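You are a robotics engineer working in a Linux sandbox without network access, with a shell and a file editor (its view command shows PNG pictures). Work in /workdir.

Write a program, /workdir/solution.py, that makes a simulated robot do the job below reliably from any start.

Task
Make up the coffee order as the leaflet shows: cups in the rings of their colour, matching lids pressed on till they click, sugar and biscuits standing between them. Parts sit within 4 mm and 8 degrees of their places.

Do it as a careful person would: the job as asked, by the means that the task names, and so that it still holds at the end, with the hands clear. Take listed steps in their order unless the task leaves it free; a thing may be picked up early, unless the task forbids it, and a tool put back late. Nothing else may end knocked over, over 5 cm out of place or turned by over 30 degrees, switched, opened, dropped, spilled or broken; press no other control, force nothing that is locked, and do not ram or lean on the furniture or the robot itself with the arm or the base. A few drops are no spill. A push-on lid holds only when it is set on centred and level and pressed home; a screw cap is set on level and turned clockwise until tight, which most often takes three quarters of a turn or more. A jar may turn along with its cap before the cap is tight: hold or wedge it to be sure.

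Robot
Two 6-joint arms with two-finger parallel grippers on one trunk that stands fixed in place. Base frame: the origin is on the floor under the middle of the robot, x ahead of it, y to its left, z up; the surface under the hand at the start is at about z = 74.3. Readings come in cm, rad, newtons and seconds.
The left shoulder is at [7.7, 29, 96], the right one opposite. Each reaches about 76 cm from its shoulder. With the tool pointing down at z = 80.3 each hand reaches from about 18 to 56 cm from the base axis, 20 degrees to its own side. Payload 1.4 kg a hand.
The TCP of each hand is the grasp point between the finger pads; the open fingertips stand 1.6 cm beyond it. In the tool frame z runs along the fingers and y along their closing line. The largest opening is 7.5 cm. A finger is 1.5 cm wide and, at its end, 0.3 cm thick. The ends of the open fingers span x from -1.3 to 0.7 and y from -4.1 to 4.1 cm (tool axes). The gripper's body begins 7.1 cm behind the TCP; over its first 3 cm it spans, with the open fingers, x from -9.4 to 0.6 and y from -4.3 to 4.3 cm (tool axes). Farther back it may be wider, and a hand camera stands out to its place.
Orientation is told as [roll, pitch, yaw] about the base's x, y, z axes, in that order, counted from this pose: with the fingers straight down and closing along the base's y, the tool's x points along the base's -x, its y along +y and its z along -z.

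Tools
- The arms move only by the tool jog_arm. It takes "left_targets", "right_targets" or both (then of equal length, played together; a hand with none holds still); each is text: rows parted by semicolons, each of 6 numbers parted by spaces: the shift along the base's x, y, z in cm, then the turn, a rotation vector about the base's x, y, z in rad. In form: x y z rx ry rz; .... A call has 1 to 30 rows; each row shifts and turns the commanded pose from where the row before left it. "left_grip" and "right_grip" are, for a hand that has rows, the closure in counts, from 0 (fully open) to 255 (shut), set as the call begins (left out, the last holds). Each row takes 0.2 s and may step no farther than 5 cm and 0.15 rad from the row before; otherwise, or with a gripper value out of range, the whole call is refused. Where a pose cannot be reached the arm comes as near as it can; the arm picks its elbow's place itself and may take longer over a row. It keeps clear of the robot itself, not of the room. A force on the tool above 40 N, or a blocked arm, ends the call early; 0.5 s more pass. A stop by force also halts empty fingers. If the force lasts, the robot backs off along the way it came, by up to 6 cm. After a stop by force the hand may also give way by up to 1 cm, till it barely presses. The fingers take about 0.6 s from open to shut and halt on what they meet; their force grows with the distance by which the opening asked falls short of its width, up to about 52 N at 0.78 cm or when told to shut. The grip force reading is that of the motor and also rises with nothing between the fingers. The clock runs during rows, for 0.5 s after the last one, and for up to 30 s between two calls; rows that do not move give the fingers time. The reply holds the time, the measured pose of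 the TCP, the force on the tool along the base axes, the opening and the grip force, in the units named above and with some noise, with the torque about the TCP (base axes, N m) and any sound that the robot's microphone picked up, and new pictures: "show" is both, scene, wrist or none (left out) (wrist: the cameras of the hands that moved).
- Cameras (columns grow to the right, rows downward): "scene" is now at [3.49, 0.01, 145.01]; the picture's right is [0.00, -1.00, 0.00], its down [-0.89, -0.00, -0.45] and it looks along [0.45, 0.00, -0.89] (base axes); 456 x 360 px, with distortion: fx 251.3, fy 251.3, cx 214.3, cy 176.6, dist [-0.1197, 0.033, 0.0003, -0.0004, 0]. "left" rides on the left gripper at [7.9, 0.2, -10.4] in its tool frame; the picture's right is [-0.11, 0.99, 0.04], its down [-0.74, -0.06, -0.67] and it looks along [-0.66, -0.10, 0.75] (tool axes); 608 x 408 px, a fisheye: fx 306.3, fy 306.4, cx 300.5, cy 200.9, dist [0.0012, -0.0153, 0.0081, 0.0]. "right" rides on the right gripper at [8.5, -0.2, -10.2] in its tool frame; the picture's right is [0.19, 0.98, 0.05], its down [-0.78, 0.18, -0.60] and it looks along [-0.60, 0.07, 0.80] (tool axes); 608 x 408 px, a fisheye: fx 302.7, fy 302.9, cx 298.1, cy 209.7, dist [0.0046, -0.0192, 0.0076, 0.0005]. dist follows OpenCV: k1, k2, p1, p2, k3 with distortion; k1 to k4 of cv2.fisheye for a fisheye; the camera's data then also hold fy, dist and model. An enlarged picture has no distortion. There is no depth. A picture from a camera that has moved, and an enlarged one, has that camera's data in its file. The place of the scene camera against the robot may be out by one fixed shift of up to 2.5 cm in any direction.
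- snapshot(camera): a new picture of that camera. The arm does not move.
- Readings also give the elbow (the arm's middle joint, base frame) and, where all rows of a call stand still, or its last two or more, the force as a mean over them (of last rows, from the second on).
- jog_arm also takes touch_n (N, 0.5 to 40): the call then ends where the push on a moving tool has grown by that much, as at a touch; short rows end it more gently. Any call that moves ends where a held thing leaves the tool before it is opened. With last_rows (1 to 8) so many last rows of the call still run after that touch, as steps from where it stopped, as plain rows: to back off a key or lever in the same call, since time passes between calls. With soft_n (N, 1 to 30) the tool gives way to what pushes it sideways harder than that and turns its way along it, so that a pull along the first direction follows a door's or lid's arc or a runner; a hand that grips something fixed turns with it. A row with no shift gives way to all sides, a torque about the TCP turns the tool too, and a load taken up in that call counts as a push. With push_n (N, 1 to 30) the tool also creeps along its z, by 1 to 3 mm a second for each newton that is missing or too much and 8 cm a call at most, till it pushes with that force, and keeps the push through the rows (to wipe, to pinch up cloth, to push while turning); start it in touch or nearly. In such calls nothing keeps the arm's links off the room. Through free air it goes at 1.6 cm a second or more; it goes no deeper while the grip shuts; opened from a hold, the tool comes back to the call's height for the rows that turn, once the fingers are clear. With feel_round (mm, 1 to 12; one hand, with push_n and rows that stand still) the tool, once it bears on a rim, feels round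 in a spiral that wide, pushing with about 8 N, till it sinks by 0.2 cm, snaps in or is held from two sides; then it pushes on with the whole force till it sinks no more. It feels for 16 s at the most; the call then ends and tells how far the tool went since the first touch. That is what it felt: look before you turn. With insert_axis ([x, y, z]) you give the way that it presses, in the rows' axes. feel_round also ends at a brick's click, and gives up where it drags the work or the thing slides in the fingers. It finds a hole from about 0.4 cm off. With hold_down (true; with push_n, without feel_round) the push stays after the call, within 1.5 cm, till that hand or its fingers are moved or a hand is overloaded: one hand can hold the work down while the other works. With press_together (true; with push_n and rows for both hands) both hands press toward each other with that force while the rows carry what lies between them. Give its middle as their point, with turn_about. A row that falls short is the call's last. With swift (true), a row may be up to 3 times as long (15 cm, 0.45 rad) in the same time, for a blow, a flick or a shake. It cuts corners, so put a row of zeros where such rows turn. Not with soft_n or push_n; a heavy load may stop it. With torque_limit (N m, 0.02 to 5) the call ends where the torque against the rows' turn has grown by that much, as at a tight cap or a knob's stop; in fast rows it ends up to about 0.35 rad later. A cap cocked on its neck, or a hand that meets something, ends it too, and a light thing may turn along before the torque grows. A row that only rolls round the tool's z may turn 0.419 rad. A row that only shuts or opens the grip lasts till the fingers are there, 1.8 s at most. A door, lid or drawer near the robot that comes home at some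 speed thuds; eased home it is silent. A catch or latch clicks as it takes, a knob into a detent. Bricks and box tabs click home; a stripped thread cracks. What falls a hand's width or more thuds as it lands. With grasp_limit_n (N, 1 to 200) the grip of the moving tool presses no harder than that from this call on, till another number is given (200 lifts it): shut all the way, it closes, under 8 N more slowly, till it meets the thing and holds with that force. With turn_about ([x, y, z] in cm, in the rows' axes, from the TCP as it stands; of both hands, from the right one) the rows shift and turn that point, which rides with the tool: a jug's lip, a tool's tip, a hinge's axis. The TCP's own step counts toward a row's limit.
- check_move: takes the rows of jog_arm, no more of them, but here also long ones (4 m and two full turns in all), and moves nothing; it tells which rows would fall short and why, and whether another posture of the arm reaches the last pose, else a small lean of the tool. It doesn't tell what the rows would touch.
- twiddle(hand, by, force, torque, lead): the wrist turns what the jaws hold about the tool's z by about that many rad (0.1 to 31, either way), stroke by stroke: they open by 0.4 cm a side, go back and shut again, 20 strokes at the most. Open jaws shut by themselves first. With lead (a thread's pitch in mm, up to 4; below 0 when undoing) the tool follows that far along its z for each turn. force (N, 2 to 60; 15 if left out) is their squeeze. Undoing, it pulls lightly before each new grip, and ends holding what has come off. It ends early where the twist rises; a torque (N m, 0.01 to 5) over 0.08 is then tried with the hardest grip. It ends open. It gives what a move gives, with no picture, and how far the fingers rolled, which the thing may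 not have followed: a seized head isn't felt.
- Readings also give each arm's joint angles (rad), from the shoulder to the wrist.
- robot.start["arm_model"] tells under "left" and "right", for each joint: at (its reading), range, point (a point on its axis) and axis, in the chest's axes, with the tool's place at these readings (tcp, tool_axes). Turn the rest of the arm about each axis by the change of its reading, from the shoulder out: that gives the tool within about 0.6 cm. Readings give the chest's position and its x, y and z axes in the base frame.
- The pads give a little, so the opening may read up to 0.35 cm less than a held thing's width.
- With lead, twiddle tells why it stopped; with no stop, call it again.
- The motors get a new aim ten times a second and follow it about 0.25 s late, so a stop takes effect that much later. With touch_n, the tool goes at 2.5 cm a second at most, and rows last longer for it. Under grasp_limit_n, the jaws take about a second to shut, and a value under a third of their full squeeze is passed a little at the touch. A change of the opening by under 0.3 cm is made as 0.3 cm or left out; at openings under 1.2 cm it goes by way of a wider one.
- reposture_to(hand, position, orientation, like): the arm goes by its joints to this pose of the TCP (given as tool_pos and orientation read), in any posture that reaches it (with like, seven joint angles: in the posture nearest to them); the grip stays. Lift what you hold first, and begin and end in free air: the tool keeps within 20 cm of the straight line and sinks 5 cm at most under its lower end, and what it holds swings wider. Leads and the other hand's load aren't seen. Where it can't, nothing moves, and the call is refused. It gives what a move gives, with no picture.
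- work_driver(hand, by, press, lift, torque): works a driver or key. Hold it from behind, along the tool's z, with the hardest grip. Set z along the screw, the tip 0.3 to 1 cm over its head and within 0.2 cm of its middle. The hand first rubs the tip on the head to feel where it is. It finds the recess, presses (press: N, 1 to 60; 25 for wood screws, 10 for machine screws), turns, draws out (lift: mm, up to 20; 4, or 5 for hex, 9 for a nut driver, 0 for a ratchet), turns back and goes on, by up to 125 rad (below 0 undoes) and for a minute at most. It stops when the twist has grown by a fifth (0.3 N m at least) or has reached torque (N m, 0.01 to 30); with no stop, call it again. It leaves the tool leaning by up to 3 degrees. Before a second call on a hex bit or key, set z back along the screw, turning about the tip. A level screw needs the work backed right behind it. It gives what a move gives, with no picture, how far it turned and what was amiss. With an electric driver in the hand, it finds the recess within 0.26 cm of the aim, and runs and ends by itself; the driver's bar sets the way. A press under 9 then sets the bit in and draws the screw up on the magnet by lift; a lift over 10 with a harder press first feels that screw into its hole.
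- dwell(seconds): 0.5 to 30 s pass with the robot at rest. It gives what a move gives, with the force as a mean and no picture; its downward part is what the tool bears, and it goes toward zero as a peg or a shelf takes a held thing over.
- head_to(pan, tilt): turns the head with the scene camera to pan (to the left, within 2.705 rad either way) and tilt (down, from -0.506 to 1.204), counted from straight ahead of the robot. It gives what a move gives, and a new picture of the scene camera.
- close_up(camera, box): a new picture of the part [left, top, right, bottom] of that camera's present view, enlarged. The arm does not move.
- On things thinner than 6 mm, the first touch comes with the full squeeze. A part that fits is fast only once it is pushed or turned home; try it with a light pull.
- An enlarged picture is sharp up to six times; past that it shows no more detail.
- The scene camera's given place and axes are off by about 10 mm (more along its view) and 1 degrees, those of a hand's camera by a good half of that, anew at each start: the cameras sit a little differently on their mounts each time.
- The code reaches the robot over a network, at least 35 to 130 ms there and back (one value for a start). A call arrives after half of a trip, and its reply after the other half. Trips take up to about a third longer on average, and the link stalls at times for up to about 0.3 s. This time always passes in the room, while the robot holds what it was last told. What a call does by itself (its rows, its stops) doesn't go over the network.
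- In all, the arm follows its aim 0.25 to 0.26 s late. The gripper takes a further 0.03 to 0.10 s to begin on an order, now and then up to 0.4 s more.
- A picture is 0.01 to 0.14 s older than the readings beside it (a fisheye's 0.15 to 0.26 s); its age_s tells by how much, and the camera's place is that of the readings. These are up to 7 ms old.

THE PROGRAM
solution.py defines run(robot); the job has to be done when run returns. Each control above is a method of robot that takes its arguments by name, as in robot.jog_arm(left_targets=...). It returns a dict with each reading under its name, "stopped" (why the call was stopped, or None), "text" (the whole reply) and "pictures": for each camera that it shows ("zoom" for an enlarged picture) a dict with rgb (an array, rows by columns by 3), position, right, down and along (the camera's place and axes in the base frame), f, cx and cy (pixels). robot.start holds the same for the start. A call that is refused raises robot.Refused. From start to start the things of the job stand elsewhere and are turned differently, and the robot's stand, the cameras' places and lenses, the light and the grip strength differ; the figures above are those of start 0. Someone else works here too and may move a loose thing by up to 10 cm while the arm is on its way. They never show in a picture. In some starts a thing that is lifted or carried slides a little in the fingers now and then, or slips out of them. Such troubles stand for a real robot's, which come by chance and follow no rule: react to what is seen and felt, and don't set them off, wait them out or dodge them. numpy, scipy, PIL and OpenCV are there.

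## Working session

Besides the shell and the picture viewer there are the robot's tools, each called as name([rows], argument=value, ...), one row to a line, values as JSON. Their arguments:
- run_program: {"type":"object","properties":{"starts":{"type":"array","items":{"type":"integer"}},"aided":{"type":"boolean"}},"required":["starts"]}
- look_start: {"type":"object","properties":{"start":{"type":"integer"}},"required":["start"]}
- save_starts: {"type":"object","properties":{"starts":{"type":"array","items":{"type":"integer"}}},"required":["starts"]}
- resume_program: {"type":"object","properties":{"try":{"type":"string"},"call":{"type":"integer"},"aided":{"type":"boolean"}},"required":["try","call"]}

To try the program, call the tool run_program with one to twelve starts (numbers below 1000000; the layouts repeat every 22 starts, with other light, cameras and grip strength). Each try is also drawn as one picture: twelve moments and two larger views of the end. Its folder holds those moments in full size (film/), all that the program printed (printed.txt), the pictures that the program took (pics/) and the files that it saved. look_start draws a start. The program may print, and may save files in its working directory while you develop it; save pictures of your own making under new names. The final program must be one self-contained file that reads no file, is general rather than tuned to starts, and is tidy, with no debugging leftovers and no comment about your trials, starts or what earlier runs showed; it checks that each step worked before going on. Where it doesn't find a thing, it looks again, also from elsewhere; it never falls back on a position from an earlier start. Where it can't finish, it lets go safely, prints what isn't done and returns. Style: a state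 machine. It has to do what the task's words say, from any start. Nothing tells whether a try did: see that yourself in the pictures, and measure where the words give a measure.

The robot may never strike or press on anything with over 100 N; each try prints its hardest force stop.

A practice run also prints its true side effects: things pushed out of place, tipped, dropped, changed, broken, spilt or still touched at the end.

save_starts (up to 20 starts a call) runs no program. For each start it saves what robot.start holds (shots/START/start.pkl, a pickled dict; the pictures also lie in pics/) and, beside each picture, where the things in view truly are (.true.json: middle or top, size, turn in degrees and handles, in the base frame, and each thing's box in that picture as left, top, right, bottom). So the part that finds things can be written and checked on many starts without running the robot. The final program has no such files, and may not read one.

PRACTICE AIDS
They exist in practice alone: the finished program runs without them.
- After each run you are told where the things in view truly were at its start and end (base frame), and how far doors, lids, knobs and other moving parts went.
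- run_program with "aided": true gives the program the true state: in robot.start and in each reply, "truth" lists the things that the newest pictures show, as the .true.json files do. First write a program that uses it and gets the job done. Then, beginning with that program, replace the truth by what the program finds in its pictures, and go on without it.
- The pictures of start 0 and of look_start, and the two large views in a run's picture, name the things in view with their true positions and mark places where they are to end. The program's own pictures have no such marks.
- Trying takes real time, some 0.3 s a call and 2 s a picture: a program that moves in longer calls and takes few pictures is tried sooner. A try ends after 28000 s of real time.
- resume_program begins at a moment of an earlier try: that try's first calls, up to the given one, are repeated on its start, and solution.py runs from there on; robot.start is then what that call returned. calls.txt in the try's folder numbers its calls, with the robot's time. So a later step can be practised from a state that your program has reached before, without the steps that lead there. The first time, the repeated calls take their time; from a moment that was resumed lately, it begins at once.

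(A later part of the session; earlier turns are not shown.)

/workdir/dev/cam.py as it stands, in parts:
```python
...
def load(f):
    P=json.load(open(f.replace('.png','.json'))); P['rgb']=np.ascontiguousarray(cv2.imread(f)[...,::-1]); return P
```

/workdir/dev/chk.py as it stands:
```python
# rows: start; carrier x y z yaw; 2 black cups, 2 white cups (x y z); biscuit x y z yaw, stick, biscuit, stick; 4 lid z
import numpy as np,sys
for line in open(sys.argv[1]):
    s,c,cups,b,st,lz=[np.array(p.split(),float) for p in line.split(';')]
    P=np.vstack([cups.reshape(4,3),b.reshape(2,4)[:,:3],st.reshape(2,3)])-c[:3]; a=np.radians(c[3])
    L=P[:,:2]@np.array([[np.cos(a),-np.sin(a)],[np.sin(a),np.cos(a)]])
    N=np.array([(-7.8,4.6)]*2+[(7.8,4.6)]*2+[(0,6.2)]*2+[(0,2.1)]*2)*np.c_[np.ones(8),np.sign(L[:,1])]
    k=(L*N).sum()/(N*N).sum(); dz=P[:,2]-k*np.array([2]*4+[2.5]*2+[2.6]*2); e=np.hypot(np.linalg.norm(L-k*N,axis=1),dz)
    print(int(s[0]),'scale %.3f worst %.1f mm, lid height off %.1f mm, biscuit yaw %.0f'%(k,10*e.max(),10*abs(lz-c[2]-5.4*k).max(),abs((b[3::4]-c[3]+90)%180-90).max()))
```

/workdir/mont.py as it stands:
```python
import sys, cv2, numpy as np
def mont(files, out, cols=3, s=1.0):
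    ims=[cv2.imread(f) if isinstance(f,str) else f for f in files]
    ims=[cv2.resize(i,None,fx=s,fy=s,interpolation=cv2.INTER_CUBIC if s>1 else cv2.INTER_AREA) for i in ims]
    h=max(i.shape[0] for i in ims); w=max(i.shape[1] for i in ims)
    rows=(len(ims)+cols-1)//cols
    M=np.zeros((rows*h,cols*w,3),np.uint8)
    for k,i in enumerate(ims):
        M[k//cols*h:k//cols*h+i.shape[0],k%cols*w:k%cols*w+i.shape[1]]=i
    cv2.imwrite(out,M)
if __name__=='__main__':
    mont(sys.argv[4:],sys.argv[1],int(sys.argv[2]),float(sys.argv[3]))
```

run_program(starts=[637,638,639,640,641,642,643,644])

```text
start 637: the program ran to its end; ended at 1039 s after 705 calls; force stops 0; side effects: none; picture: runs/056_start637/film.png
truly, at the start (base frame, cm): cup carrier middle [44.1, 11.4, 74.7], turned -6.0 degrees; black piccolo cup middle [29.5, 29.7, 76.4], turned -116.0 degrees; black piccolo cup middle [41.2, 26.6, 76.4], turned -97.0 degrees; white piccolo cup middle [35.1, -13.6, 76.4], turned -75.0 degrees; white piccolo cup middle [46.6, -14.6, 76.4], turned -83.0 degrees; wrapped biscuit middle [64.8, 29.4, 77.5], turned -87.0 degrees; sugar stick middle [64.8, 35.6, 77.7]; wrapped biscuit middle [57.5, -17.2, 77.5], turned -88.0 degrees; sugar stick middle [57.5, -23.6, 77.7]; black piccolo lid middle [34.4, 38.4, 73.9], turned -116.0 degrees; black piccolo lid middle [51.0, 29.7, 73.9], turned -29.0 degrees; white piccolo lid middle [29.1, -26.4, 73.9], turned 17.0 degrees; white piccolo lid middle [45.0, -24.2, 73.9], turned 90.0 degrees; sugar caddy middle [57.5, -20.2, 74.4], turned -90.0 degrees; sugar caddy middle [64.8, 32.4, 74.4], turned -90.0 degrees
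truly, at the end (base frame, cm): cup carrier middle [44.3, 11.3, 74.7], turned -6.0 degrees; black piccolo cup middle [36.7, 17.1, 76.8], turned -93.0 degrees; black piccolo cup middle [35.6, 7.2, 76.8], turned -133.0 degrees; white piccolo cup middle [53.1, 15.3, 76.8], turned -31.0 degrees; white piccolo cup middle [51.8, 5.5, 76.8], turned -58.0 degrees; wrapped biscuit middle [45.0, 18.0, 77.3], turned 173.0 degrees; sugar stick middle [44.5, 13.6, 77.5]; wrapped biscuit middle [43.5, 4.9, 77.3], turned -5.0 degrees; sugar stick middle [44.0, 9.1, 77.5]; black piccolo lid middle [36.7, 17.1, 80.4], turned -155.0 degrees; black piccolo lid middle [35.6, 7.2, 80.4], turned -70.0 degrees; white piccolo lid middle [53.1, 15.3, 80.4], turned 62.0 degrees; white piccolo lid middle [51.8, 5.5, 80.4], turned 127.0 degrees
The order is made up.

start 638: the program ran to its end; ended at 1116 s after 866 calls; force stops 0; side effects: none; picture: runs/056_start638/film.png
truly, at the start (base frame, cm): cup carrier middle [36.4, -2.5, 75.8], turned -16.0 degrees; black piccolo cup middle [26.2, 21.5, 77.4], turned -111.0 degrees; black piccolo cup middle [38.2, 18.6, 77.4], turned -131.0 degrees; white piccolo cup middle [30.1, -21.4, 77.4], turned -76.0 degrees; white piccolo cup middle [40.7, -23.2, 77.4], turned -111.0 degrees; wrapped biscuit middle [55.5, 23.0, 78.6], turned 103.0 degrees; sugar stick middle [54.1, 29.0, 78.7]; wrapped biscuit middle [54.0, -27.8, 78.6], turned 73.0 degrees; sugar stick middle [53.1, -33.9, 78.7]; black piccolo lid middle [34.5, 34.2, 75.1], turned -78.0 degrees; black piccolo lid middle [45.3, 30.6, 75.1], turned -50.0 degrees; white piccolo lid middle [25.1, -34.5, 75.1], turned -20.0 degrees; white piccolo lid middle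 [36.5, -37.2, 75.1], turned 7.0 degrees; sugar caddy middle [54.8, 25.8, 75.6], turned -77.0 degrees; sugar caddy middle [53.6, -30.7, 75.6], turned -99.0 degrees; leaflet middle [67.3, -2.8, 87.7], turned -99.0 degrees
truly, at the end (base frame, cm): cup carrier middle [36.9, -2.4, 75.8], turned -15.0 degrees; black piccolo cup middle [27.9, -4.8, 77.9], turned 173.0 degrees; black piccolo cup middle [30.5, 4.1, 77.9], turned 175.0 degrees; white piccolo cup middle [46.0, 0.1, 77.9], turned -71.0 degrees; white piccolo cup middle [43.6, -9.0, 77.9], turned -89.0 degrees; wrapped biscuit middle [35.4, -8.5, 78.4], turned -15.0 degrees; sugar stick middle [36.3, -4.6, 78.5]; wrapped biscuit middle [38.5, 3.8, 78.4], turned 166.0 degrees; sugar stick middle [37.5, -0.4, 78.5]; black piccolo lid middle [27.9, -4.8, 81.3], turned -150.0 degrees; black piccolo lid middle [30.5, 4.1, 81.3], turned -100.0 degrees; white piccolo lid middle [46.0, 0.1, 81.3], turned 108.0 degrees; white piccolo lid middle [43.6, -9.0, 81.3], turned 63.0 degrees; sugar caddy middle [53.5, -30.7, 75.6], turned -98.0 degrees
The order is made up.

start 639: the program ran to its end; ended at 963 s after 685 calls; force stops 0; side effects: none; picture: runs/056_start639/film.png
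truly, at the start (base frame, cm): cup carrier middle [46.8, 9.0, 74.6], turned -96.0 degrees; black piccolo cup middle [32.0, 23.4, 76.1], turned -79.0 degrees; black piccolo cup middle [46.7, 28.8, 76.1], turned -94.0 degrees; white piccolo cup middle [32.3, -15.5, 76.1], turned -87.0 degrees; white piccolo cup middle [39.5, -18.3, 76.1], turned -111.0 degrees; wrapped biscuit middle [60.5, 31.5, 77.1], turned 132.0 degrees; sugar stick middle [56.6, 35.7, 77.2]; wrapped biscuit middle [61.7, -10.7, 77.1], turned 96.0 degrees; sugar stick middle [62.3, -16.3, 77.2]; black piccolo lid middle [32.7, 36.3, 73.9], turned -48.0 degrees; black piccolo lid middle [46.5, 38.5, 73.9], turned -71.0 degrees; white piccolo lid middle [40.4, -27.8, 73.9], turned -25.0 degrees; white piccolo lid middle [50.1, -28.4, 73.9], turned 67.0 degrees; sugar caddy middle [58.7, 33.4, 74.4], turned -48.0 degrees
truly, at the end (base frame, cm): cup carrier middle [47.2, 9.2, 74.6], turned -95.0 degrees; black piccolo cup middle [52.3, 16.0, 76.4], turned -60.0 degrees; black piccolo cup middle [43.7, 16.8, 76.4], turned -118.0 degrees; white piccolo cup middle [51.0, 1.5, 76.4], turned -64.0 degrees; white piccolo cup middle [42.3, 2.3, 76.4], turned -89.0 degrees; wrapped biscuit middle [53.1, 8.5, 76.9], turned 84.0 degrees; sugar stick middle [49.2, 9.0, 77.0]; wrapped biscuit middle [41.4, 9.8, 76.9], turned 84.0 degrees; sugar stick middle [45.2, 9.5, 77.0]; black piccolo lid middle [52.3, 16.0, 79.7], turned -94.0 degrees; black piccolo lid middle [43.7, 16.8, 79.7], turned -112.0 degrees; white piccolo lid middle [42.3, 2.3, 79.7], turned 13.0 degrees; white piccolo lid middle [51.0, 1.5, 79.7], turned 99.0 degrees
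The order is made up.

start 640: the program ran to its end; ended at 1287 s after 830 calls; force stops 0; side effects: none; picture: runs/056_start640/film.png
truly, at the start (base frame, cm): cup carrier middle [41.7, 6.3, 74.6], turned 90.0 degrees; black piccolo cup middle [30.7, 27.8, 76.1], turned 67.0 degrees; black piccolo cup middle [45.8, 25.5, 76.1], turned -69.0 degrees; white piccolo cup middle [40.6, -13.7, 76.1], turned -80.0 degrees; white piccolo cup middle [49.0, -13.6, 76.1], turned -92.0 degrees; wrapped biscuit middle [58.5, 28.5, 77.1], turned 115.0 degrees; sugar stick middle [56.2, 33.6, 77.2]; wrapped biscuit middle [63.5, -13.1, 77.1], turned 89.0 degrees; sugar stick middle [63.3, -18.7, 77.2]; black piccolo lid middle [33.1, 39.9, 74.0], turned -65.0 degrees; black piccolo lid middle [51.1, 45.0, 74.0], turned -62.0 degrees; white piccolo lid middle [40.9, -24.9, 74.0], turned -52.0 degrees; white piccolo lid middle [55.6, -27.4, 74.0], turned 100.0 degrees; sugar caddy middle [57.4, 30.9, 74.4], turned -65.0 degrees
truly, at the end (base frame, cm): cup carrier middle [42.0, 6.5, 74.6], turned 90.0 degrees; black piccolo cup middle [46.4, -0.8, 76.5], turned 8.0 degrees; black piccolo cup middle [37.7, -0.8, 76.5], turned -96.0 degrees; white piccolo cup middle [37.7, 13.8, 76.5], turned -61.0 degrees; white piccolo cup middle [46.3, 13.8, 76.5], turned -68.0 degrees; wrapped biscuit middle [36.3, 6.4, 76.9], turned 91.0 degrees; sugar stick middle [43.9, 6.5, 77.0]; wrapped biscuit middle [47.7, 6.5, 76.9], turned 92.0 degrees; sugar stick middle [40.1, 6.4, 77.0]; black piccolo lid middle [46.4, -0.8, 79.6], turned -139.0 degrees; black piccolo lid middle [37.7, -0.8, 79.6], turned -126.0 degrees; white piccolo lid middle [46.3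, 13.8, 79.6], turned -12.0 degrees; white piccolo lid middle [37.7, 13.8, 79.6], turned 146.0 degrees
The order is made up.

start 641: the program ran to its end; ended at 979 s after 711 calls; force stops 0; side effects: none; picture: runs/056_start641/film.png
truly, at the start (base frame, cm): cup carrier middle [42.6, 0.1, 75.3], turned -175.0 degrees; black piccolo cup middle [36.1, 23.3, 76.8], turned -85.0 degrees; black piccolo cup middle [59.6, 15.6, 76.8], turned -60.0 degrees; white piccolo cup middle [31.6, -16.5, 76.8], turned -106.0 degrees; white piccolo cup middle [43.8, -19.2, 76.8], turned -37.0 degrees; wrapped biscuit middle [64.9, 26.1, 77.9], turned 86.0 degrees; sugar stick middle [65.1, 31.8, 78.0]; wrapped biscuit middle [66.2, -17.5, 77.9], turned 66.0 degrees; sugar stick middle [63.8, -22.7, 78.0]; black piccolo lid middle [41.4, 37.2, 74.6], turned 138.0 degrees; black piccolo lid middle [50.1, 27.3, 74.6], turned -92.0 degrees; white piccolo lid middle [39.4, -34.4, 74.6], turned -22.0 degrees; white piccolo lid middle [56.0, -32.3, 74.6], turned 60.0 degrees; sugar caddy middle [65.0, 28.8, 75.1], turned -92.0 degrees
truly, at the end (base frame, cm): cup carrier middle [42.9, 0.1, 75.3], turned -176.0 degrees; black piccolo cup middle [50.2, 5.0, 77.2], turned -101.0 degrees; black piccolo cup middle [50.7, -3.8, 77.2], turned -79.0 degrees; white piccolo cup middle [35.2, 4.2, 77.2], turned -86.0 degrees; white piccolo cup middle [36.0, -4.7, 77.2], turned -16.0 degrees; wrapped biscuit middle [42.6, 6.0, 77.7], turned 5.0 degrees; sugar stick middle [43.1, -1.9, 77.8]; wrapped biscuit middle [43.4, -5.7, 77.7], turned -177.0 degrees; sugar stick middle [42.8, 2.2, 77.8]; black piccolo lid middle [50.7, -3.8, 80.5], turned 92.0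 degrees; black piccolo lid middle [50.2, 5.0, 80.5], turned -115.0 degrees; white piccolo lid middle [35.2, 4.2, 80.5], turned 43.0 degrees; white piccolo lid middle [36.0, -4.7, 80.5], turned 100.0 degrees
The order is made up.

start 642: the program ran to its end; ended at 1057 s after 801 calls; force stops 0; side effects: none; picture: runs/056_start642/film.png
truly, at the start (base frame, cm): cup carrier middle [33.3, 2.5, 75.9], turned -115.0 degrees; black piccolo cup middle [31.3, 21.9, 77.5], turned -101.0 degrees; black piccolo cup middle [39.0, 22.6, 77.5], turned -105.0 degrees; white piccolo cup middle [24.7, -18.9, 77.5], turned 180.0 degrees; white piccolo cup middle [49.6, -16.5, 77.5], turned -111.0 degrees; wrapped biscuit middle [52.6, 22.5, 78.6], turned 108.0 degrees; sugar stick middle [50.6, 28.1, 78.7]; wrapped biscuit middle [52.8, -26.4, 78.6], turned 111.0 degrees; sugar stick middle [54.8, -31.9, 78.7]; black piccolo lid middle [31.3, 34.6, 75.2], turned -51.0 degrees; black piccolo lid middle [42.8, 34.0, 75.2], turned -155.0 degrees; white piccolo lid middle [23.8, -35.2, 75.2], turned 24.0 degrees; white piccolo lid middle [38.3, -27.7, 75.2], turned -6.0 degrees; sugar caddy middle [51.7, 25.1, 75.7], turned -70.0 degrees; sugar caddy middle [53.8, -29.0, 75.7], turned -69.0 degrees; leaflet middle [66.1, -1.1, 86.8], turned -88.0 degrees
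truly, at the end (base frame, cm): cup carrier middle [33.7, 2.8, 75.9], turned -116.0 degrees; black piccolo cup middle [33.1, 11.8, 77.9], turned -98.0 degrees; black piccolo cup middle [41.3, 7.8, 77.9], turned -120.0 degrees; white piccolo cup middle [26.3, -2.1, 77.9], turned -158.0 degrees; white piccolo cup middle [34.6, -6.1, 77.9], turned -92.0 degrees; wrapped biscuit middle [39.4, 0.1, 78.4], turned 63.0 degrees; sugar stick middle [35.6, 1.9, 78.5]; wrapped biscuit middle [28.2, 5.6, 78.4], turned 64.0 degrees; sugar stick middle [31.9, 3.8, 78.5]; black piccolo lid middle [33.1, 11.8, 81.3], turned -111.0 degrees; black piccolo lid middle [41.3, 7.8, 81.3], turned 173.0 degrees; white piccolo lid middle [26.3, -2.1, 81.3], turned -161.0 degrees; white piccolo lid middle [34.6, -6.1, 81.3], turned 28.0 degrees
The order is made up.

start 643: the program ran to its end; ended at 1069 s after 751 calls; force stops 0; side effects: none; picture: runs/056_start643/film.png
truly, at the start (base frame, cm): cup carrier middle [46.0, 8.2, 75.1], turned 92.0 degrees; black piccolo cup middle [28.5, 25.2, 76.6], turned -66.0 degrees; black piccolo cup middle [36.9, 26.6, 76.6], turned -77.0 degrees; white piccolo cup middle [40.6, -18.8, 76.6], turned -69.0 degrees; white piccolo cup middle [50.0, -12.4, 76.6], turned -80.0 degrees; wrapped biscuit middle [61.6, 31.4, 77.7], turned 80.0 degrees; sugar stick middle [62.6, 37.1, 77.8]; wrapped biscuit middle [59.8, -23.6, 77.7], turned 107.0 degrees; sugar stick middle [61.4, -29.1, 77.8]; black piccolo lid middle [31.6, 39.0, 74.4], turned -94.0 degrees; black piccolo lid middle [48.5, 27.6, 74.4], turned -22.0 degrees; white piccolo lid middle [35.7, -28.1, 74.4], turned 22.0 degrees; white piccolo lid middle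 [51.4, -27.0, 74.4], turned 50.0 degrees; sugar caddy middle [62.1, 34.1, 74.9], turned -100.0 degrees; leaflet middle [75.4, 7.0, 86.2], turned -92.0 degrees
truly, at the end (base frame, cm): cup carrier middle [46.5, 8.2, 75.1], turned 92.0 degrees; black piccolo cup middle [51.0, 0.9, 77.0], turned -33.0 degrees; black piccolo cup middle [42.4, 0.7, 77.0], turned -112.0 degrees; white piccolo cup middle [42.1, 15.5, 77.0], turned -44.0 degrees; white piccolo cup middle [50.8, 15.6, 77.0], turned -49.0 degrees; wrapped biscuit middle [52.3, 8.4, 77.5], turned 91.0 degrees; sugar stick middle [48.5, 8.3, 77.6]; wrapped biscuit middle [40.5, 8.1, 77.5], turned 91.0 degrees; sugar stick middle [44.5, 8.2, 77.6]; black piccolo lid middle [51.0, 0.9, 80.2], turned -163.0 degrees; black piccolo lid middle [42.4, 0.7, 80.2], turned -68.0 degrees; white piccolo lid middle [50.8, 15.6, 80.2], turned 75.0 degrees; white piccolo lid middle [42.1, 15.5, 80.2], turned 102.0 degrees
The order is made up.

start 644: the program ran to its end; ended at 1015 s after 791 calls; force stops 0; side effects: none; picture: runs/056_start644/film.png
truly, at the start (base frame, cm): cup carrier middle [49.8, -3.7, 74.7], turned -97.0 degrees; black piccolo cup middle [42.2, 21.2, 76.2], turned -87.0 degrees; black piccolo cup middle [52.1, 15.0, 76.2], turned -85.0 degrees; white piccolo cup middle [29.6, -19.4, 76.2], turned -100.0 degrees; white piccolo cup middle [46.8, -23.7, 76.2], turned 148.0 degrees; wrapped biscuit middle [62.6, 19.8, 77.3], turned 110.0 degrees; sugar stick middle [61.1, 25.3, 77.4]; wrapped biscuit middle [55.3, -30.6, 77.3], turned 98.0 degrees; sugar stick middle [56.1, -36.2, 77.4]; black piccolo lid middle [34.2, 27.5, 74.1], turned -53.0 degrees;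 black piccolo lid middle [53.1, 26.7, 74.1], turned -155.0 degrees; white piccolo lid middle [32.8, -30.2, 74.1], turned -38.0 degrees; white piccolo lid middle [45.0, -37.1, 74.1], turned 50.0 degrees; sugar caddy middle [55.7, -33.3, 74.5], turned -82.0 degrees
truly, at the end (base frame, cm): cup carrier middle [50.0, -3.7, 74.7], turned -97.0 degrees; black piccolo cup middle [55.3, 3.0, 76.6], turned -104.0 degrees; black piccolo cup middle [46.7, 4.0, 76.6], turned -103.0 degrees; white piccolo cup middle [44.8, -10.4, 76.6], turned -125.0 degrees; white piccolo cup middle [53.3, -11.7, 76.6], turned 167.0 degrees; wrapped biscuit middle [44.2, -3.0, 77.1], turned 82.0 degrees; sugar stick middle [52.1, -4.0, 77.2]; wrapped biscuit middle [55.8, -4.4, 77.1], turned 83.0 degrees; sugar stick middle [48.1, -3.5, 77.2]; black piccolo lid middle [46.7, 4.0, 79.8], turned -82.0 degrees; black piccolo lid middle [55.3, 3.0, 79.8], turned -175.0 degrees; white piccolo lid middle [44.8, -10.4, 79.8], turned -75.0 degrees; white piccolo lid middle [53.3, -11.7, 79.8], turned 81.0 degrees
The order is made up.
```

```bash
cd /workdir/dev && cat > r54.txt <<'E'
623;33.5 4.9 75.1 -178;41.5 .6 77.1 41.1 9.6 77.1 26 0 77.1 25.6 9.3 77.1;33.8 -1.4 77.7 1 33.2 11.1 77.7 -176;33.5 6.9 77.8 33.6 2.8 77.8;80.6
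624;39.4 3.1 74.6 -96;35.4 11.9 76.8 45.2 10.7 76.8 43.6 -5.7 76.8 33.7 -4.7 76.8;45.9 2.4 77.3 -96 32.8 3.7 77.3 83;41.6 2.7 77.5 37.2 3.3 77.5;80.5
625;37.4 .5 74.9 175;45.6 4.4 76.9 44.6 -4.6 76.9 29.3 -3.4 76.9 30.1 5.8 76.9;36.8 -5.7 77.4 175 37.8 6.7 77.4 176;37.7 2.6 77.5 37.2 -1.5 77.5;80.2
626;31.6 -.1 75.8 84;26.4 -7 77.7 35 -7.9 77.7 28.1 7.9 77.7 36.9 6.8 77.7;37.4 -.8 78.2 84 25.8 .6 78.2 84;29.6 .1 78.3 33.6 -.3 78.3;81
627;38.1 .5 76.4 160;43.9 -6.3 78.4 47 2.2 78.4 32.4 7.6 78.4 29.3 -1.1 78.4;36.1 -5.2 78.9 -20 40.1 6.4 78.9 161;37.5 -1.3 79 38.9 2.6 79;81.8
628;40.8 2.6 76 58;40.7 -6.5 77.9 32.8 -1.5 77.9 48.9 6.7 77.9 41.2 11.6 77.9;35.7 5.8 78.4 56 46 -.6 78.4 59;42.6 1.5 78.6 39.1 3.7 78.6;81.3
629;41.7 5.5 75.4 -174;49.1 10.9 77.5 50.2 1.6 77.5 33.2 9.5 77.5 34.2 0 77.5;42.3 -1 78 6 40.9 11.8 78 -174;41.5 7.7 78.2 41.9 3.3 78.2;81
630;45.4 10.1 76.3 -165;54.4 7.5 78.3 52 16.7 78.3 38.9 3.6 78.3 36.3 12.6 78.3;43.9 16.2 78.8 15 46.9 3.8 78.8 -166;44.9 12.2 79 46 8 79;81.8
631;49.7 3.5 75.9 2;41.8 7.9 77.9 42.2 -1.4 77.9 57.4 8.2 77.9 57.6 -.8 77.9;49.6 9.7 78.4 2 49.8 -2.6 78.4 -178;49.7 5.6 78.5 49.8 1.6 78.5;81.3
632;42.8 4.2 75.8 -7;34 .3 77.9 35.2 10 77.9 51.8 8.1 77.9 50.7 -1.6 77.9;43.6 10.7 78.5 -6 42 -2.2 78.5 174;43.1 6.4 78.6 42.5 2 78.6;81.5
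633;34.9 5.3 76 -87;29.9 12.7 78 39.1 13.3 78 40.2 -2.2 78 30.7 -2.9 78;41.3 5.6 78.5 94 28.7 5 78.5 94;32.8 5.2 78.7 37.2 5.5 78.7;81.5
634;33.3 3.1 76 79;27.4 -3.6 77.9 36.2 -5.1 77.9 39.2 9.8 77.9 30.3 11.4 77.9;39.3 1.8 78.4 78 27.3 4.3 78.4 80;35.4 2.7 78.5 31.3 3.5 78.5;81.2
635;42.9 8.6 75.5 97;39.5 .9 77.4 47.9 2 77.4 46.3 16.4 77.4 37.7 15.4 77.4;48.6 9.3 77.8 97 37.2 8 77.8 97;44.8 8.8 77.9 41 8.4 77.9;80.5
636;41.8 3.3 75 78;36.1 -3.3 76.9 44.7 -5 76.9 39 11.6 76.9 47.8 9.7 76.9;47.7 2 77.4 77 36.1 4.6 77.4 -102;39.8 3.7 77.5 43.8 2.8 77.5;80.2
637;44.3 11.3 74.7 -6;36.7 17.1 76.8 35.6 7.2 76.8 53.1 15.3 76.8 51.8 5.5 76.8;45 18 77.3 173 43.5 4.9 77.3 -5;44.5 13.6 77.5 44 9.1 77.5;80.4
638;36.9 -2.4 75.8 -15;27.9 -4.8 77.9 30.5 4.1 77.9 46 .1 77.9 43.6 -9 77.9;35.4 -8.5 78.4 -15 38.5 3.8 78.4 166;36.3 -4.6 78.5 37.5 -.4 78.5;81.3
639;47.2 9.2 74.6 -95;52.3 16 76.4 43.7 16.8 76.4 51 1.5 76.4 42.3 2.3 76.4;53.1 8.5 76.9 84 41.4 9.8 76.9 84;49.2 9 77 45.2 9.5 77;79.7
640;42 6.5 74.6 90;46.4 -.8 76.5 37.7 -.8 76.5 37.7 13.8 76.5 46.3 13.8 76.5;36.3 6.4 76.9 91 47.7 6.5 76.9 92;43.9 6.5 77 40.1 6.4 77;79.6
641;42.9 .1 75.3 -176;50.2 5 77.2 50.7 -3.8 77.2 35.2 4.2 77.2 36 -4.7 77.2;42.6 6 77.7 5 43.4 -5.7 77.7 -177;43.1 -1.9 77.8 42.8 2.2 77.8;80.5
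642;33.7 2.8 75.9 -116;33.1 11.8 77.9 41.3 7.8 77.9 26.3 -2.1 77.9 34.6 -6.1 77.9;39.4 .1 78.4 63 28.2 5.6 78.4 64;35.6 1.9 78.5 31.9 3.8 78.5;81.3
643;46.5 8.2 75.1 92;51 .9 77 42.4 .7 77 42.1 15.5 77 50.8 15.6 77;52.3 8.4 77.5 91 40.5 8.1 77.5 91;48.5 8.3 77.6 44.5 8.2 77.6;80.2
644;50 -3.7 74.7 -97;55.3 3 76.6 46.7 4 76.6 44.8 -10.4 76.6 53.3 -11.7 76.6;44.2 -3 77.1 82 55.8 -4.4 77.1 83;52.1 -4 77.2 48.1 -3.5 77.2;79.8
E
python3 chk.py r54.txt; cd ..; md5sum solution.py dev/final_053.py runs/056_start644/solution.py; ls runs/056_start640; sed -n 44,60p runs/056_start640/calls.txt | cut -c1-220; cat dev/pl.py dev/pm.py
```

```text
623 scale 0.997 worst 1.8 mm, lid height off 1.2 mm, biscuit yaw 2
624 scale 1.066 worst 2.1 mm, lid height off 1.5 mm, biscuit yaw 1
625 scale 0.994 worst 1.8 mm, lid height off 0.6 mm, biscuit yaw 1
626 scale 0.952 worst 1.9 mm, lid height off 0.6 mm, biscuit yaw 0
627 scale 0.994 worst 2.0 mm, lid height off 0.3 mm, biscuit yaw 1
628 scale 0.995 worst 1.9 mm, lid height off 0.7 mm, biscuit yaw 2
629 scale 1.030 worst 1.8 mm, lid height off 0.4 mm, biscuit yaw 0
630 scale 1.030 worst 2.1 mm, lid height off 0.6 mm, biscuit yaw 1
631 scale 0.993 worst 1.9 mm, lid height off 0.4 mm, biscuit yaw 0
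632 scale 1.066 worst 2.6 mm, lid height off 0.6 mm, biscuit yaw 1
633 scale 1.007 worst 2.8 mm, lid height off 0.6 mm, biscuit yaw 1
634 scale 0.979 worst 1.8 mm, lid height off 0.9 mm, biscuit yaw 1
635 scale 0.930 worst 1.6 mm, lid height off 0.2 mm, biscuit yaw 0
636 scale 0.966 worst 2.6 mm, lid height off 0.2 mm, biscuit yaw 1
637 scale 1.059 worst 2.3 mm, lid height off 0.2 mm, biscuit yaw 1
638 scale 1.028 worst 1.9 mm, lid height off 0.5 mm, biscuit yaw 1
639 scale 0.939 worst 2.2 mm, lid height off 0.3 mm, biscuit yaw 1
640 scale 0.933 worst 1.4 mm, lid height off 0.4 mm, biscuit yaw 2
641 scale 0.955 worst 2.4 mm, lid height off 0.4 mm, biscuit yaw 1
642 scale 0.995 worst 2.0 mm, lid height off 0.3 mm, biscuit yaw 1
643 scale 0.946 worst 2.4 mm, lid height off 0.1 mm, biscuit yaw 1
644 scale 0.941 worst 2.1 mm, lid height off 0.2 mm, biscuit yaw 1
eb51f0844e7e9c20070f8545a212907b  solution.py
eb51f0844e7e9c20070f8545a212907b  dev/final_053.py
eb51f0844e7e9c20070f8545a212907b  runs/056_start644/solution.py
calls.txt
film
film.png
pics
printed.txt
solution.py
44 91.4 s jog_arm
45 91.6 s close_up
46 93.5 s jog_arm
47 93.7 s close_up
48 95.4 s jog_arm
49 95.5 s close_up
50 97.1 s jog_arm
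51 98.8 s jog_arm
52 100.5 s jog_arm
53 101.9 s jog_arm
54 105.0 s jog_arm
55 108.2 s jog_arm
56 111.2 s jog_arm
57 111.4 s close_up
58 116.8 s jog_arm
59 117.0 s close_up
60 119.4 s jog_arm
# pl.py DIR FROM TO: runs of pictures by camera place
import json,glob,sys,numpy as np
d,a,b=sys.argv[1],int(sys.argv[2]),int(sys.argv[3]); seen=[]
for f in sorted(glob.glob('/workdir/runs/%s/pics/*.json'%d),key=lambda f:int(f.split('/')[-1].split('_')[0])):
    n=int(f.split('/')[-1].split('_')[0]); p=np.array(json.load(open(f))['position'])
    if a<=n<=b and not any(np.linalg.norm(p-q)<3 for q in seen[-2:]): print(('\nH%d'%n) if p[2]>130 else '%d(%d,%d,%d)'%(n,*p),end=' ')
    seen.append(p)
# pm.py DIR COLS N...: montage of a try's pictures
import cv2,sys,glob,numpy as np
sys.path[:0]=['/workdir']
from mont import mont
ims=[]; W=1200//int(sys.argv[2])
for n in sys.argv[3:]:
    f=glob.glob('/workdir/runs/%s/pics/%03d_*.png'%(sys.argv[1],int(n)))
    if not f: print('no',n); continue
    I=cv2.imread(f[0]); k=W/max(I.shape[:2]); I=cv2.resize(I,None,fx=k,fy=k,interpolation=cv2.INTER_AREA); cv2.putText(I,n,(3,14),0,.5,(0,255,255),1); ims.append(I)
mont(ims,'/workdir/v/a.png',int(sys.argv[2]))
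```

View /workdir/runs/056_start640/film.png

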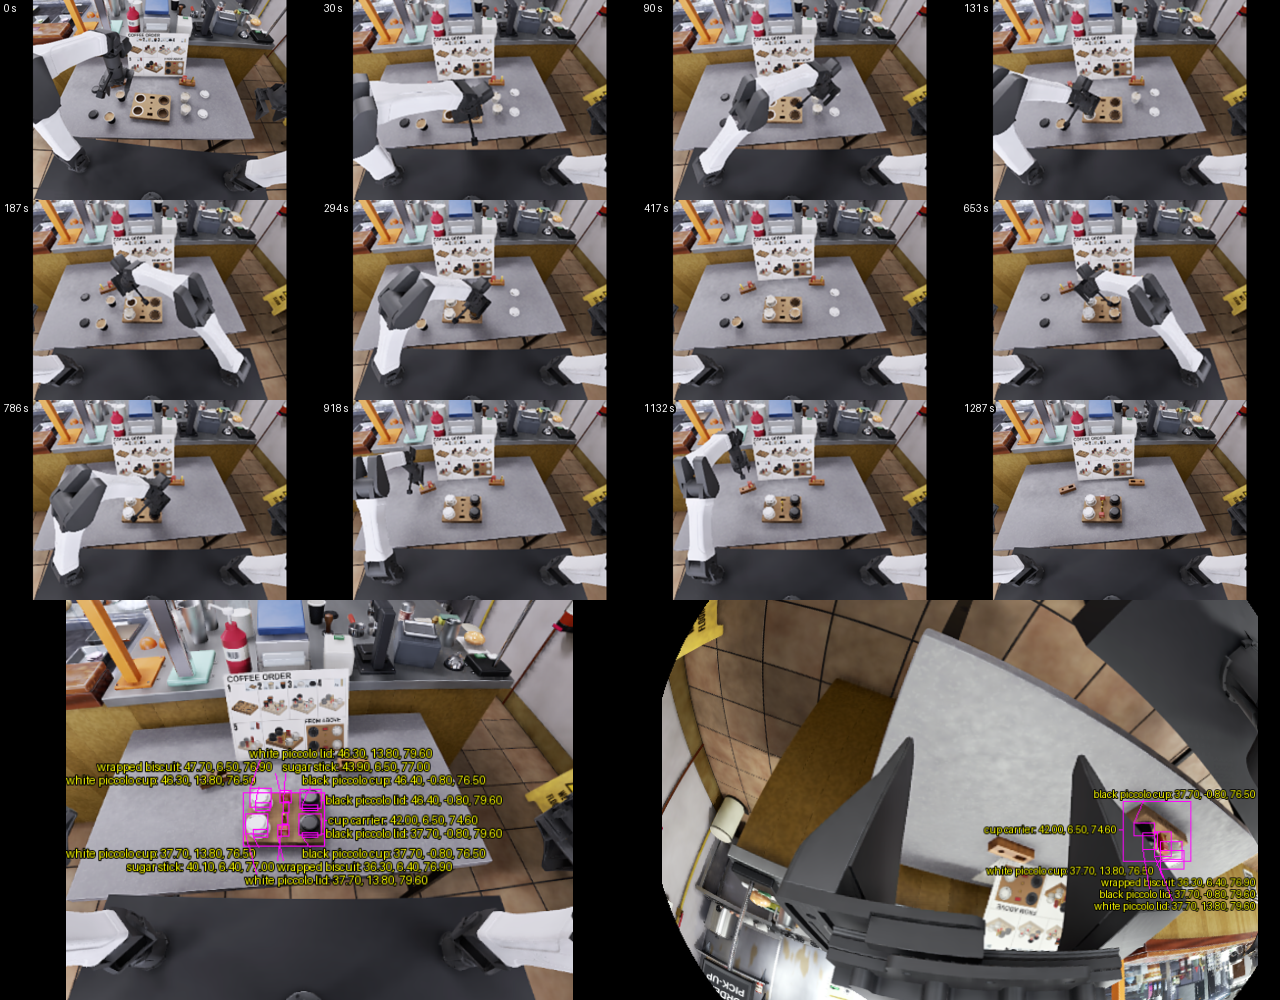

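```bash
cd /workdir && timeout 100 python3 - <<'E'
import json,glob,itertools
for d in sorted(glob.glob('runs/05[456]_start*')):
    P=sorted((int(f.split('/')[-1].split('_')[0]),json.load(open(f))['position'][2]>130) for f in glob.glob(d+'/pics/*.json') if 'true' not in f)
    G=[(k,[n for n,_ in g]) for k,g in itertools.groupby([p for p in P if p[0]>0],key=lambda p:p[1])]
    H=[(g[0],len(g)) for k,g in G if k]
    print(d[-3:],len(H),'' if len(H)==14 else ' '.join('H%d'%g[0] if k else '(%d)'%len(g) for k,g in G))
E
```

```text
623 14 
624 18 H4 (18) H49 (3) H76 (2) H88 (1) H100 (2) H111 (13) H164 (13) H212 (13) H261 (17) H318 (10) H365 (10) H409 (10) H456 (10) H503 (46) H597 (44) H688 (19) H743 (25) H810
625 15 H4 (16) H50 (13) H105 (13) H156 (13) H206 (1) H218 (13) H268 (10) H317 (10) H366 (10) H413 (10) H460 (48) H556 (69) H683 (19) H739 (19) H797
626 17 H4 (19) H58 (13) H112 (13) H163 (13) H212 (13) H260 (10) H302 (10) H347 (4) H369 (2) H381 (2) H389 (10) H437 (18) H504 (44) H592 (46) H685 (19) H742 (19) H797
627 14 
628 14 
629 14 
630 14 
631 14 
632 14 
633 14 
634 15 H4 (16) H52 (13) H107 (1) H120 (13) H170 (13) H218 (13) H265 (10) H315 (10) H364 (10) H412 (10) H460 (44) H549 (46) H642 (19) H697 (19) H754
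635 15 H4 (16) H49 (13) H103 (13) H154 (13) H204 (13) H252 (1) H262 (10) H311 (14) H365 (10) H412 (10) H461 (126) H671 (186) H969 (25) H1036 (19) H1091
636 14 
637 15 H4 (17) H49 (13) H105 (1) H116 (13) H167 (13) H217 (13) H266 (10) H313 (10) H360 (10) H406 (10) H449 (46) H541 (46) H632 (25) H699 (19) H756
638 17 H4 (17) H51 (2) H66 (13) H118 (13) H171 (13) H221 (13) H269 (10) H316 (10) H363 (3) H381 (2) H392 (10) H441 (14) H499 (75) H635 (100) H808 (19) H864 (19) H920
639 14 
640 22 H4 (17) H50 (13) H104 (13) H156 (2) H168 (12) H214 (3) H236 (2) H248 (3) H270 (2) H281 (2) H290 (12) H335 (10) H383 (10) H427 (4) H449 (2) H459 (10) H504 (14) H559 (72) H689 (44) H777 (18) H830 (19) H885
641 14 
642 14 
643 15 H5 (16) H50 (13) H104 (13) H155 (13) H204 (13) H251 (14) H310 (10) H358 (1) H368 (10) H413 (18) H474 (62) H590 (46) H681 (19) H736 (25) H801
644 15 H3 (16) H49 (13) H103 (13) H153 (13) H204 (13) H252 (10) H298 (10) H344 (10) H389 (1) H399 (10) H447 (105) H627 (48) H721 (19) H776 (25) H842
```

```bash
cd /workdir && timeout 100 python3 - <<'E'
import json,glob,cv2,numpy as np
from mont import mont
ims=[]
for d,a,b in (('054_start624',52,88),('054_start626',350,381),('056_start638',366,392),('056_start640',217,248),('056_start640',251,281),('056_start640',430,459)):
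    F=sorted((int(f.split('/')[-1].split('_')[0]),f) for f in glob.glob('runs/%s/pics/*.json'%d) if 'true' not in f and json.load(open(f))['position'][2]<130)
    F=[x for x in F if a<=x[0]<b]
    for n,f in F[:1]+F[-3:]:
        I=cv2.resize(cv2.imread(f[:-5]+'.png'),(170,160),interpolation=cv2.INTER_AREA); cv2.putText(I,'%s:%d'%(d[-3:],n),(3,14),0,.45,(0,255,255),1); ims.append(I)
mont(ims,'/workdir/v/a.png',8)
E
```

```text
(no output)
```

View /workdir/v/a.png

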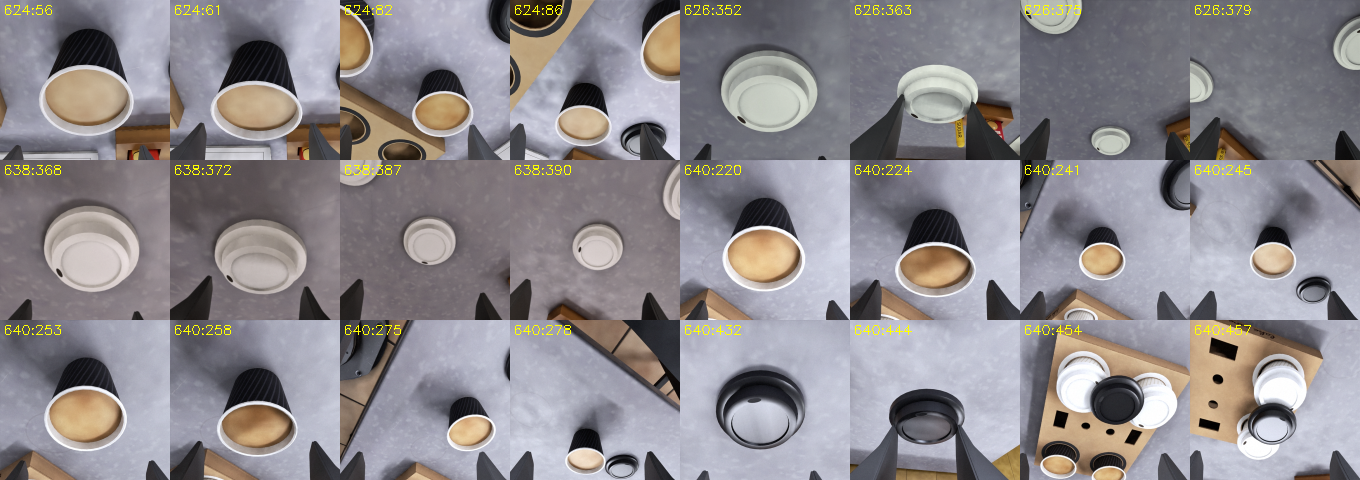

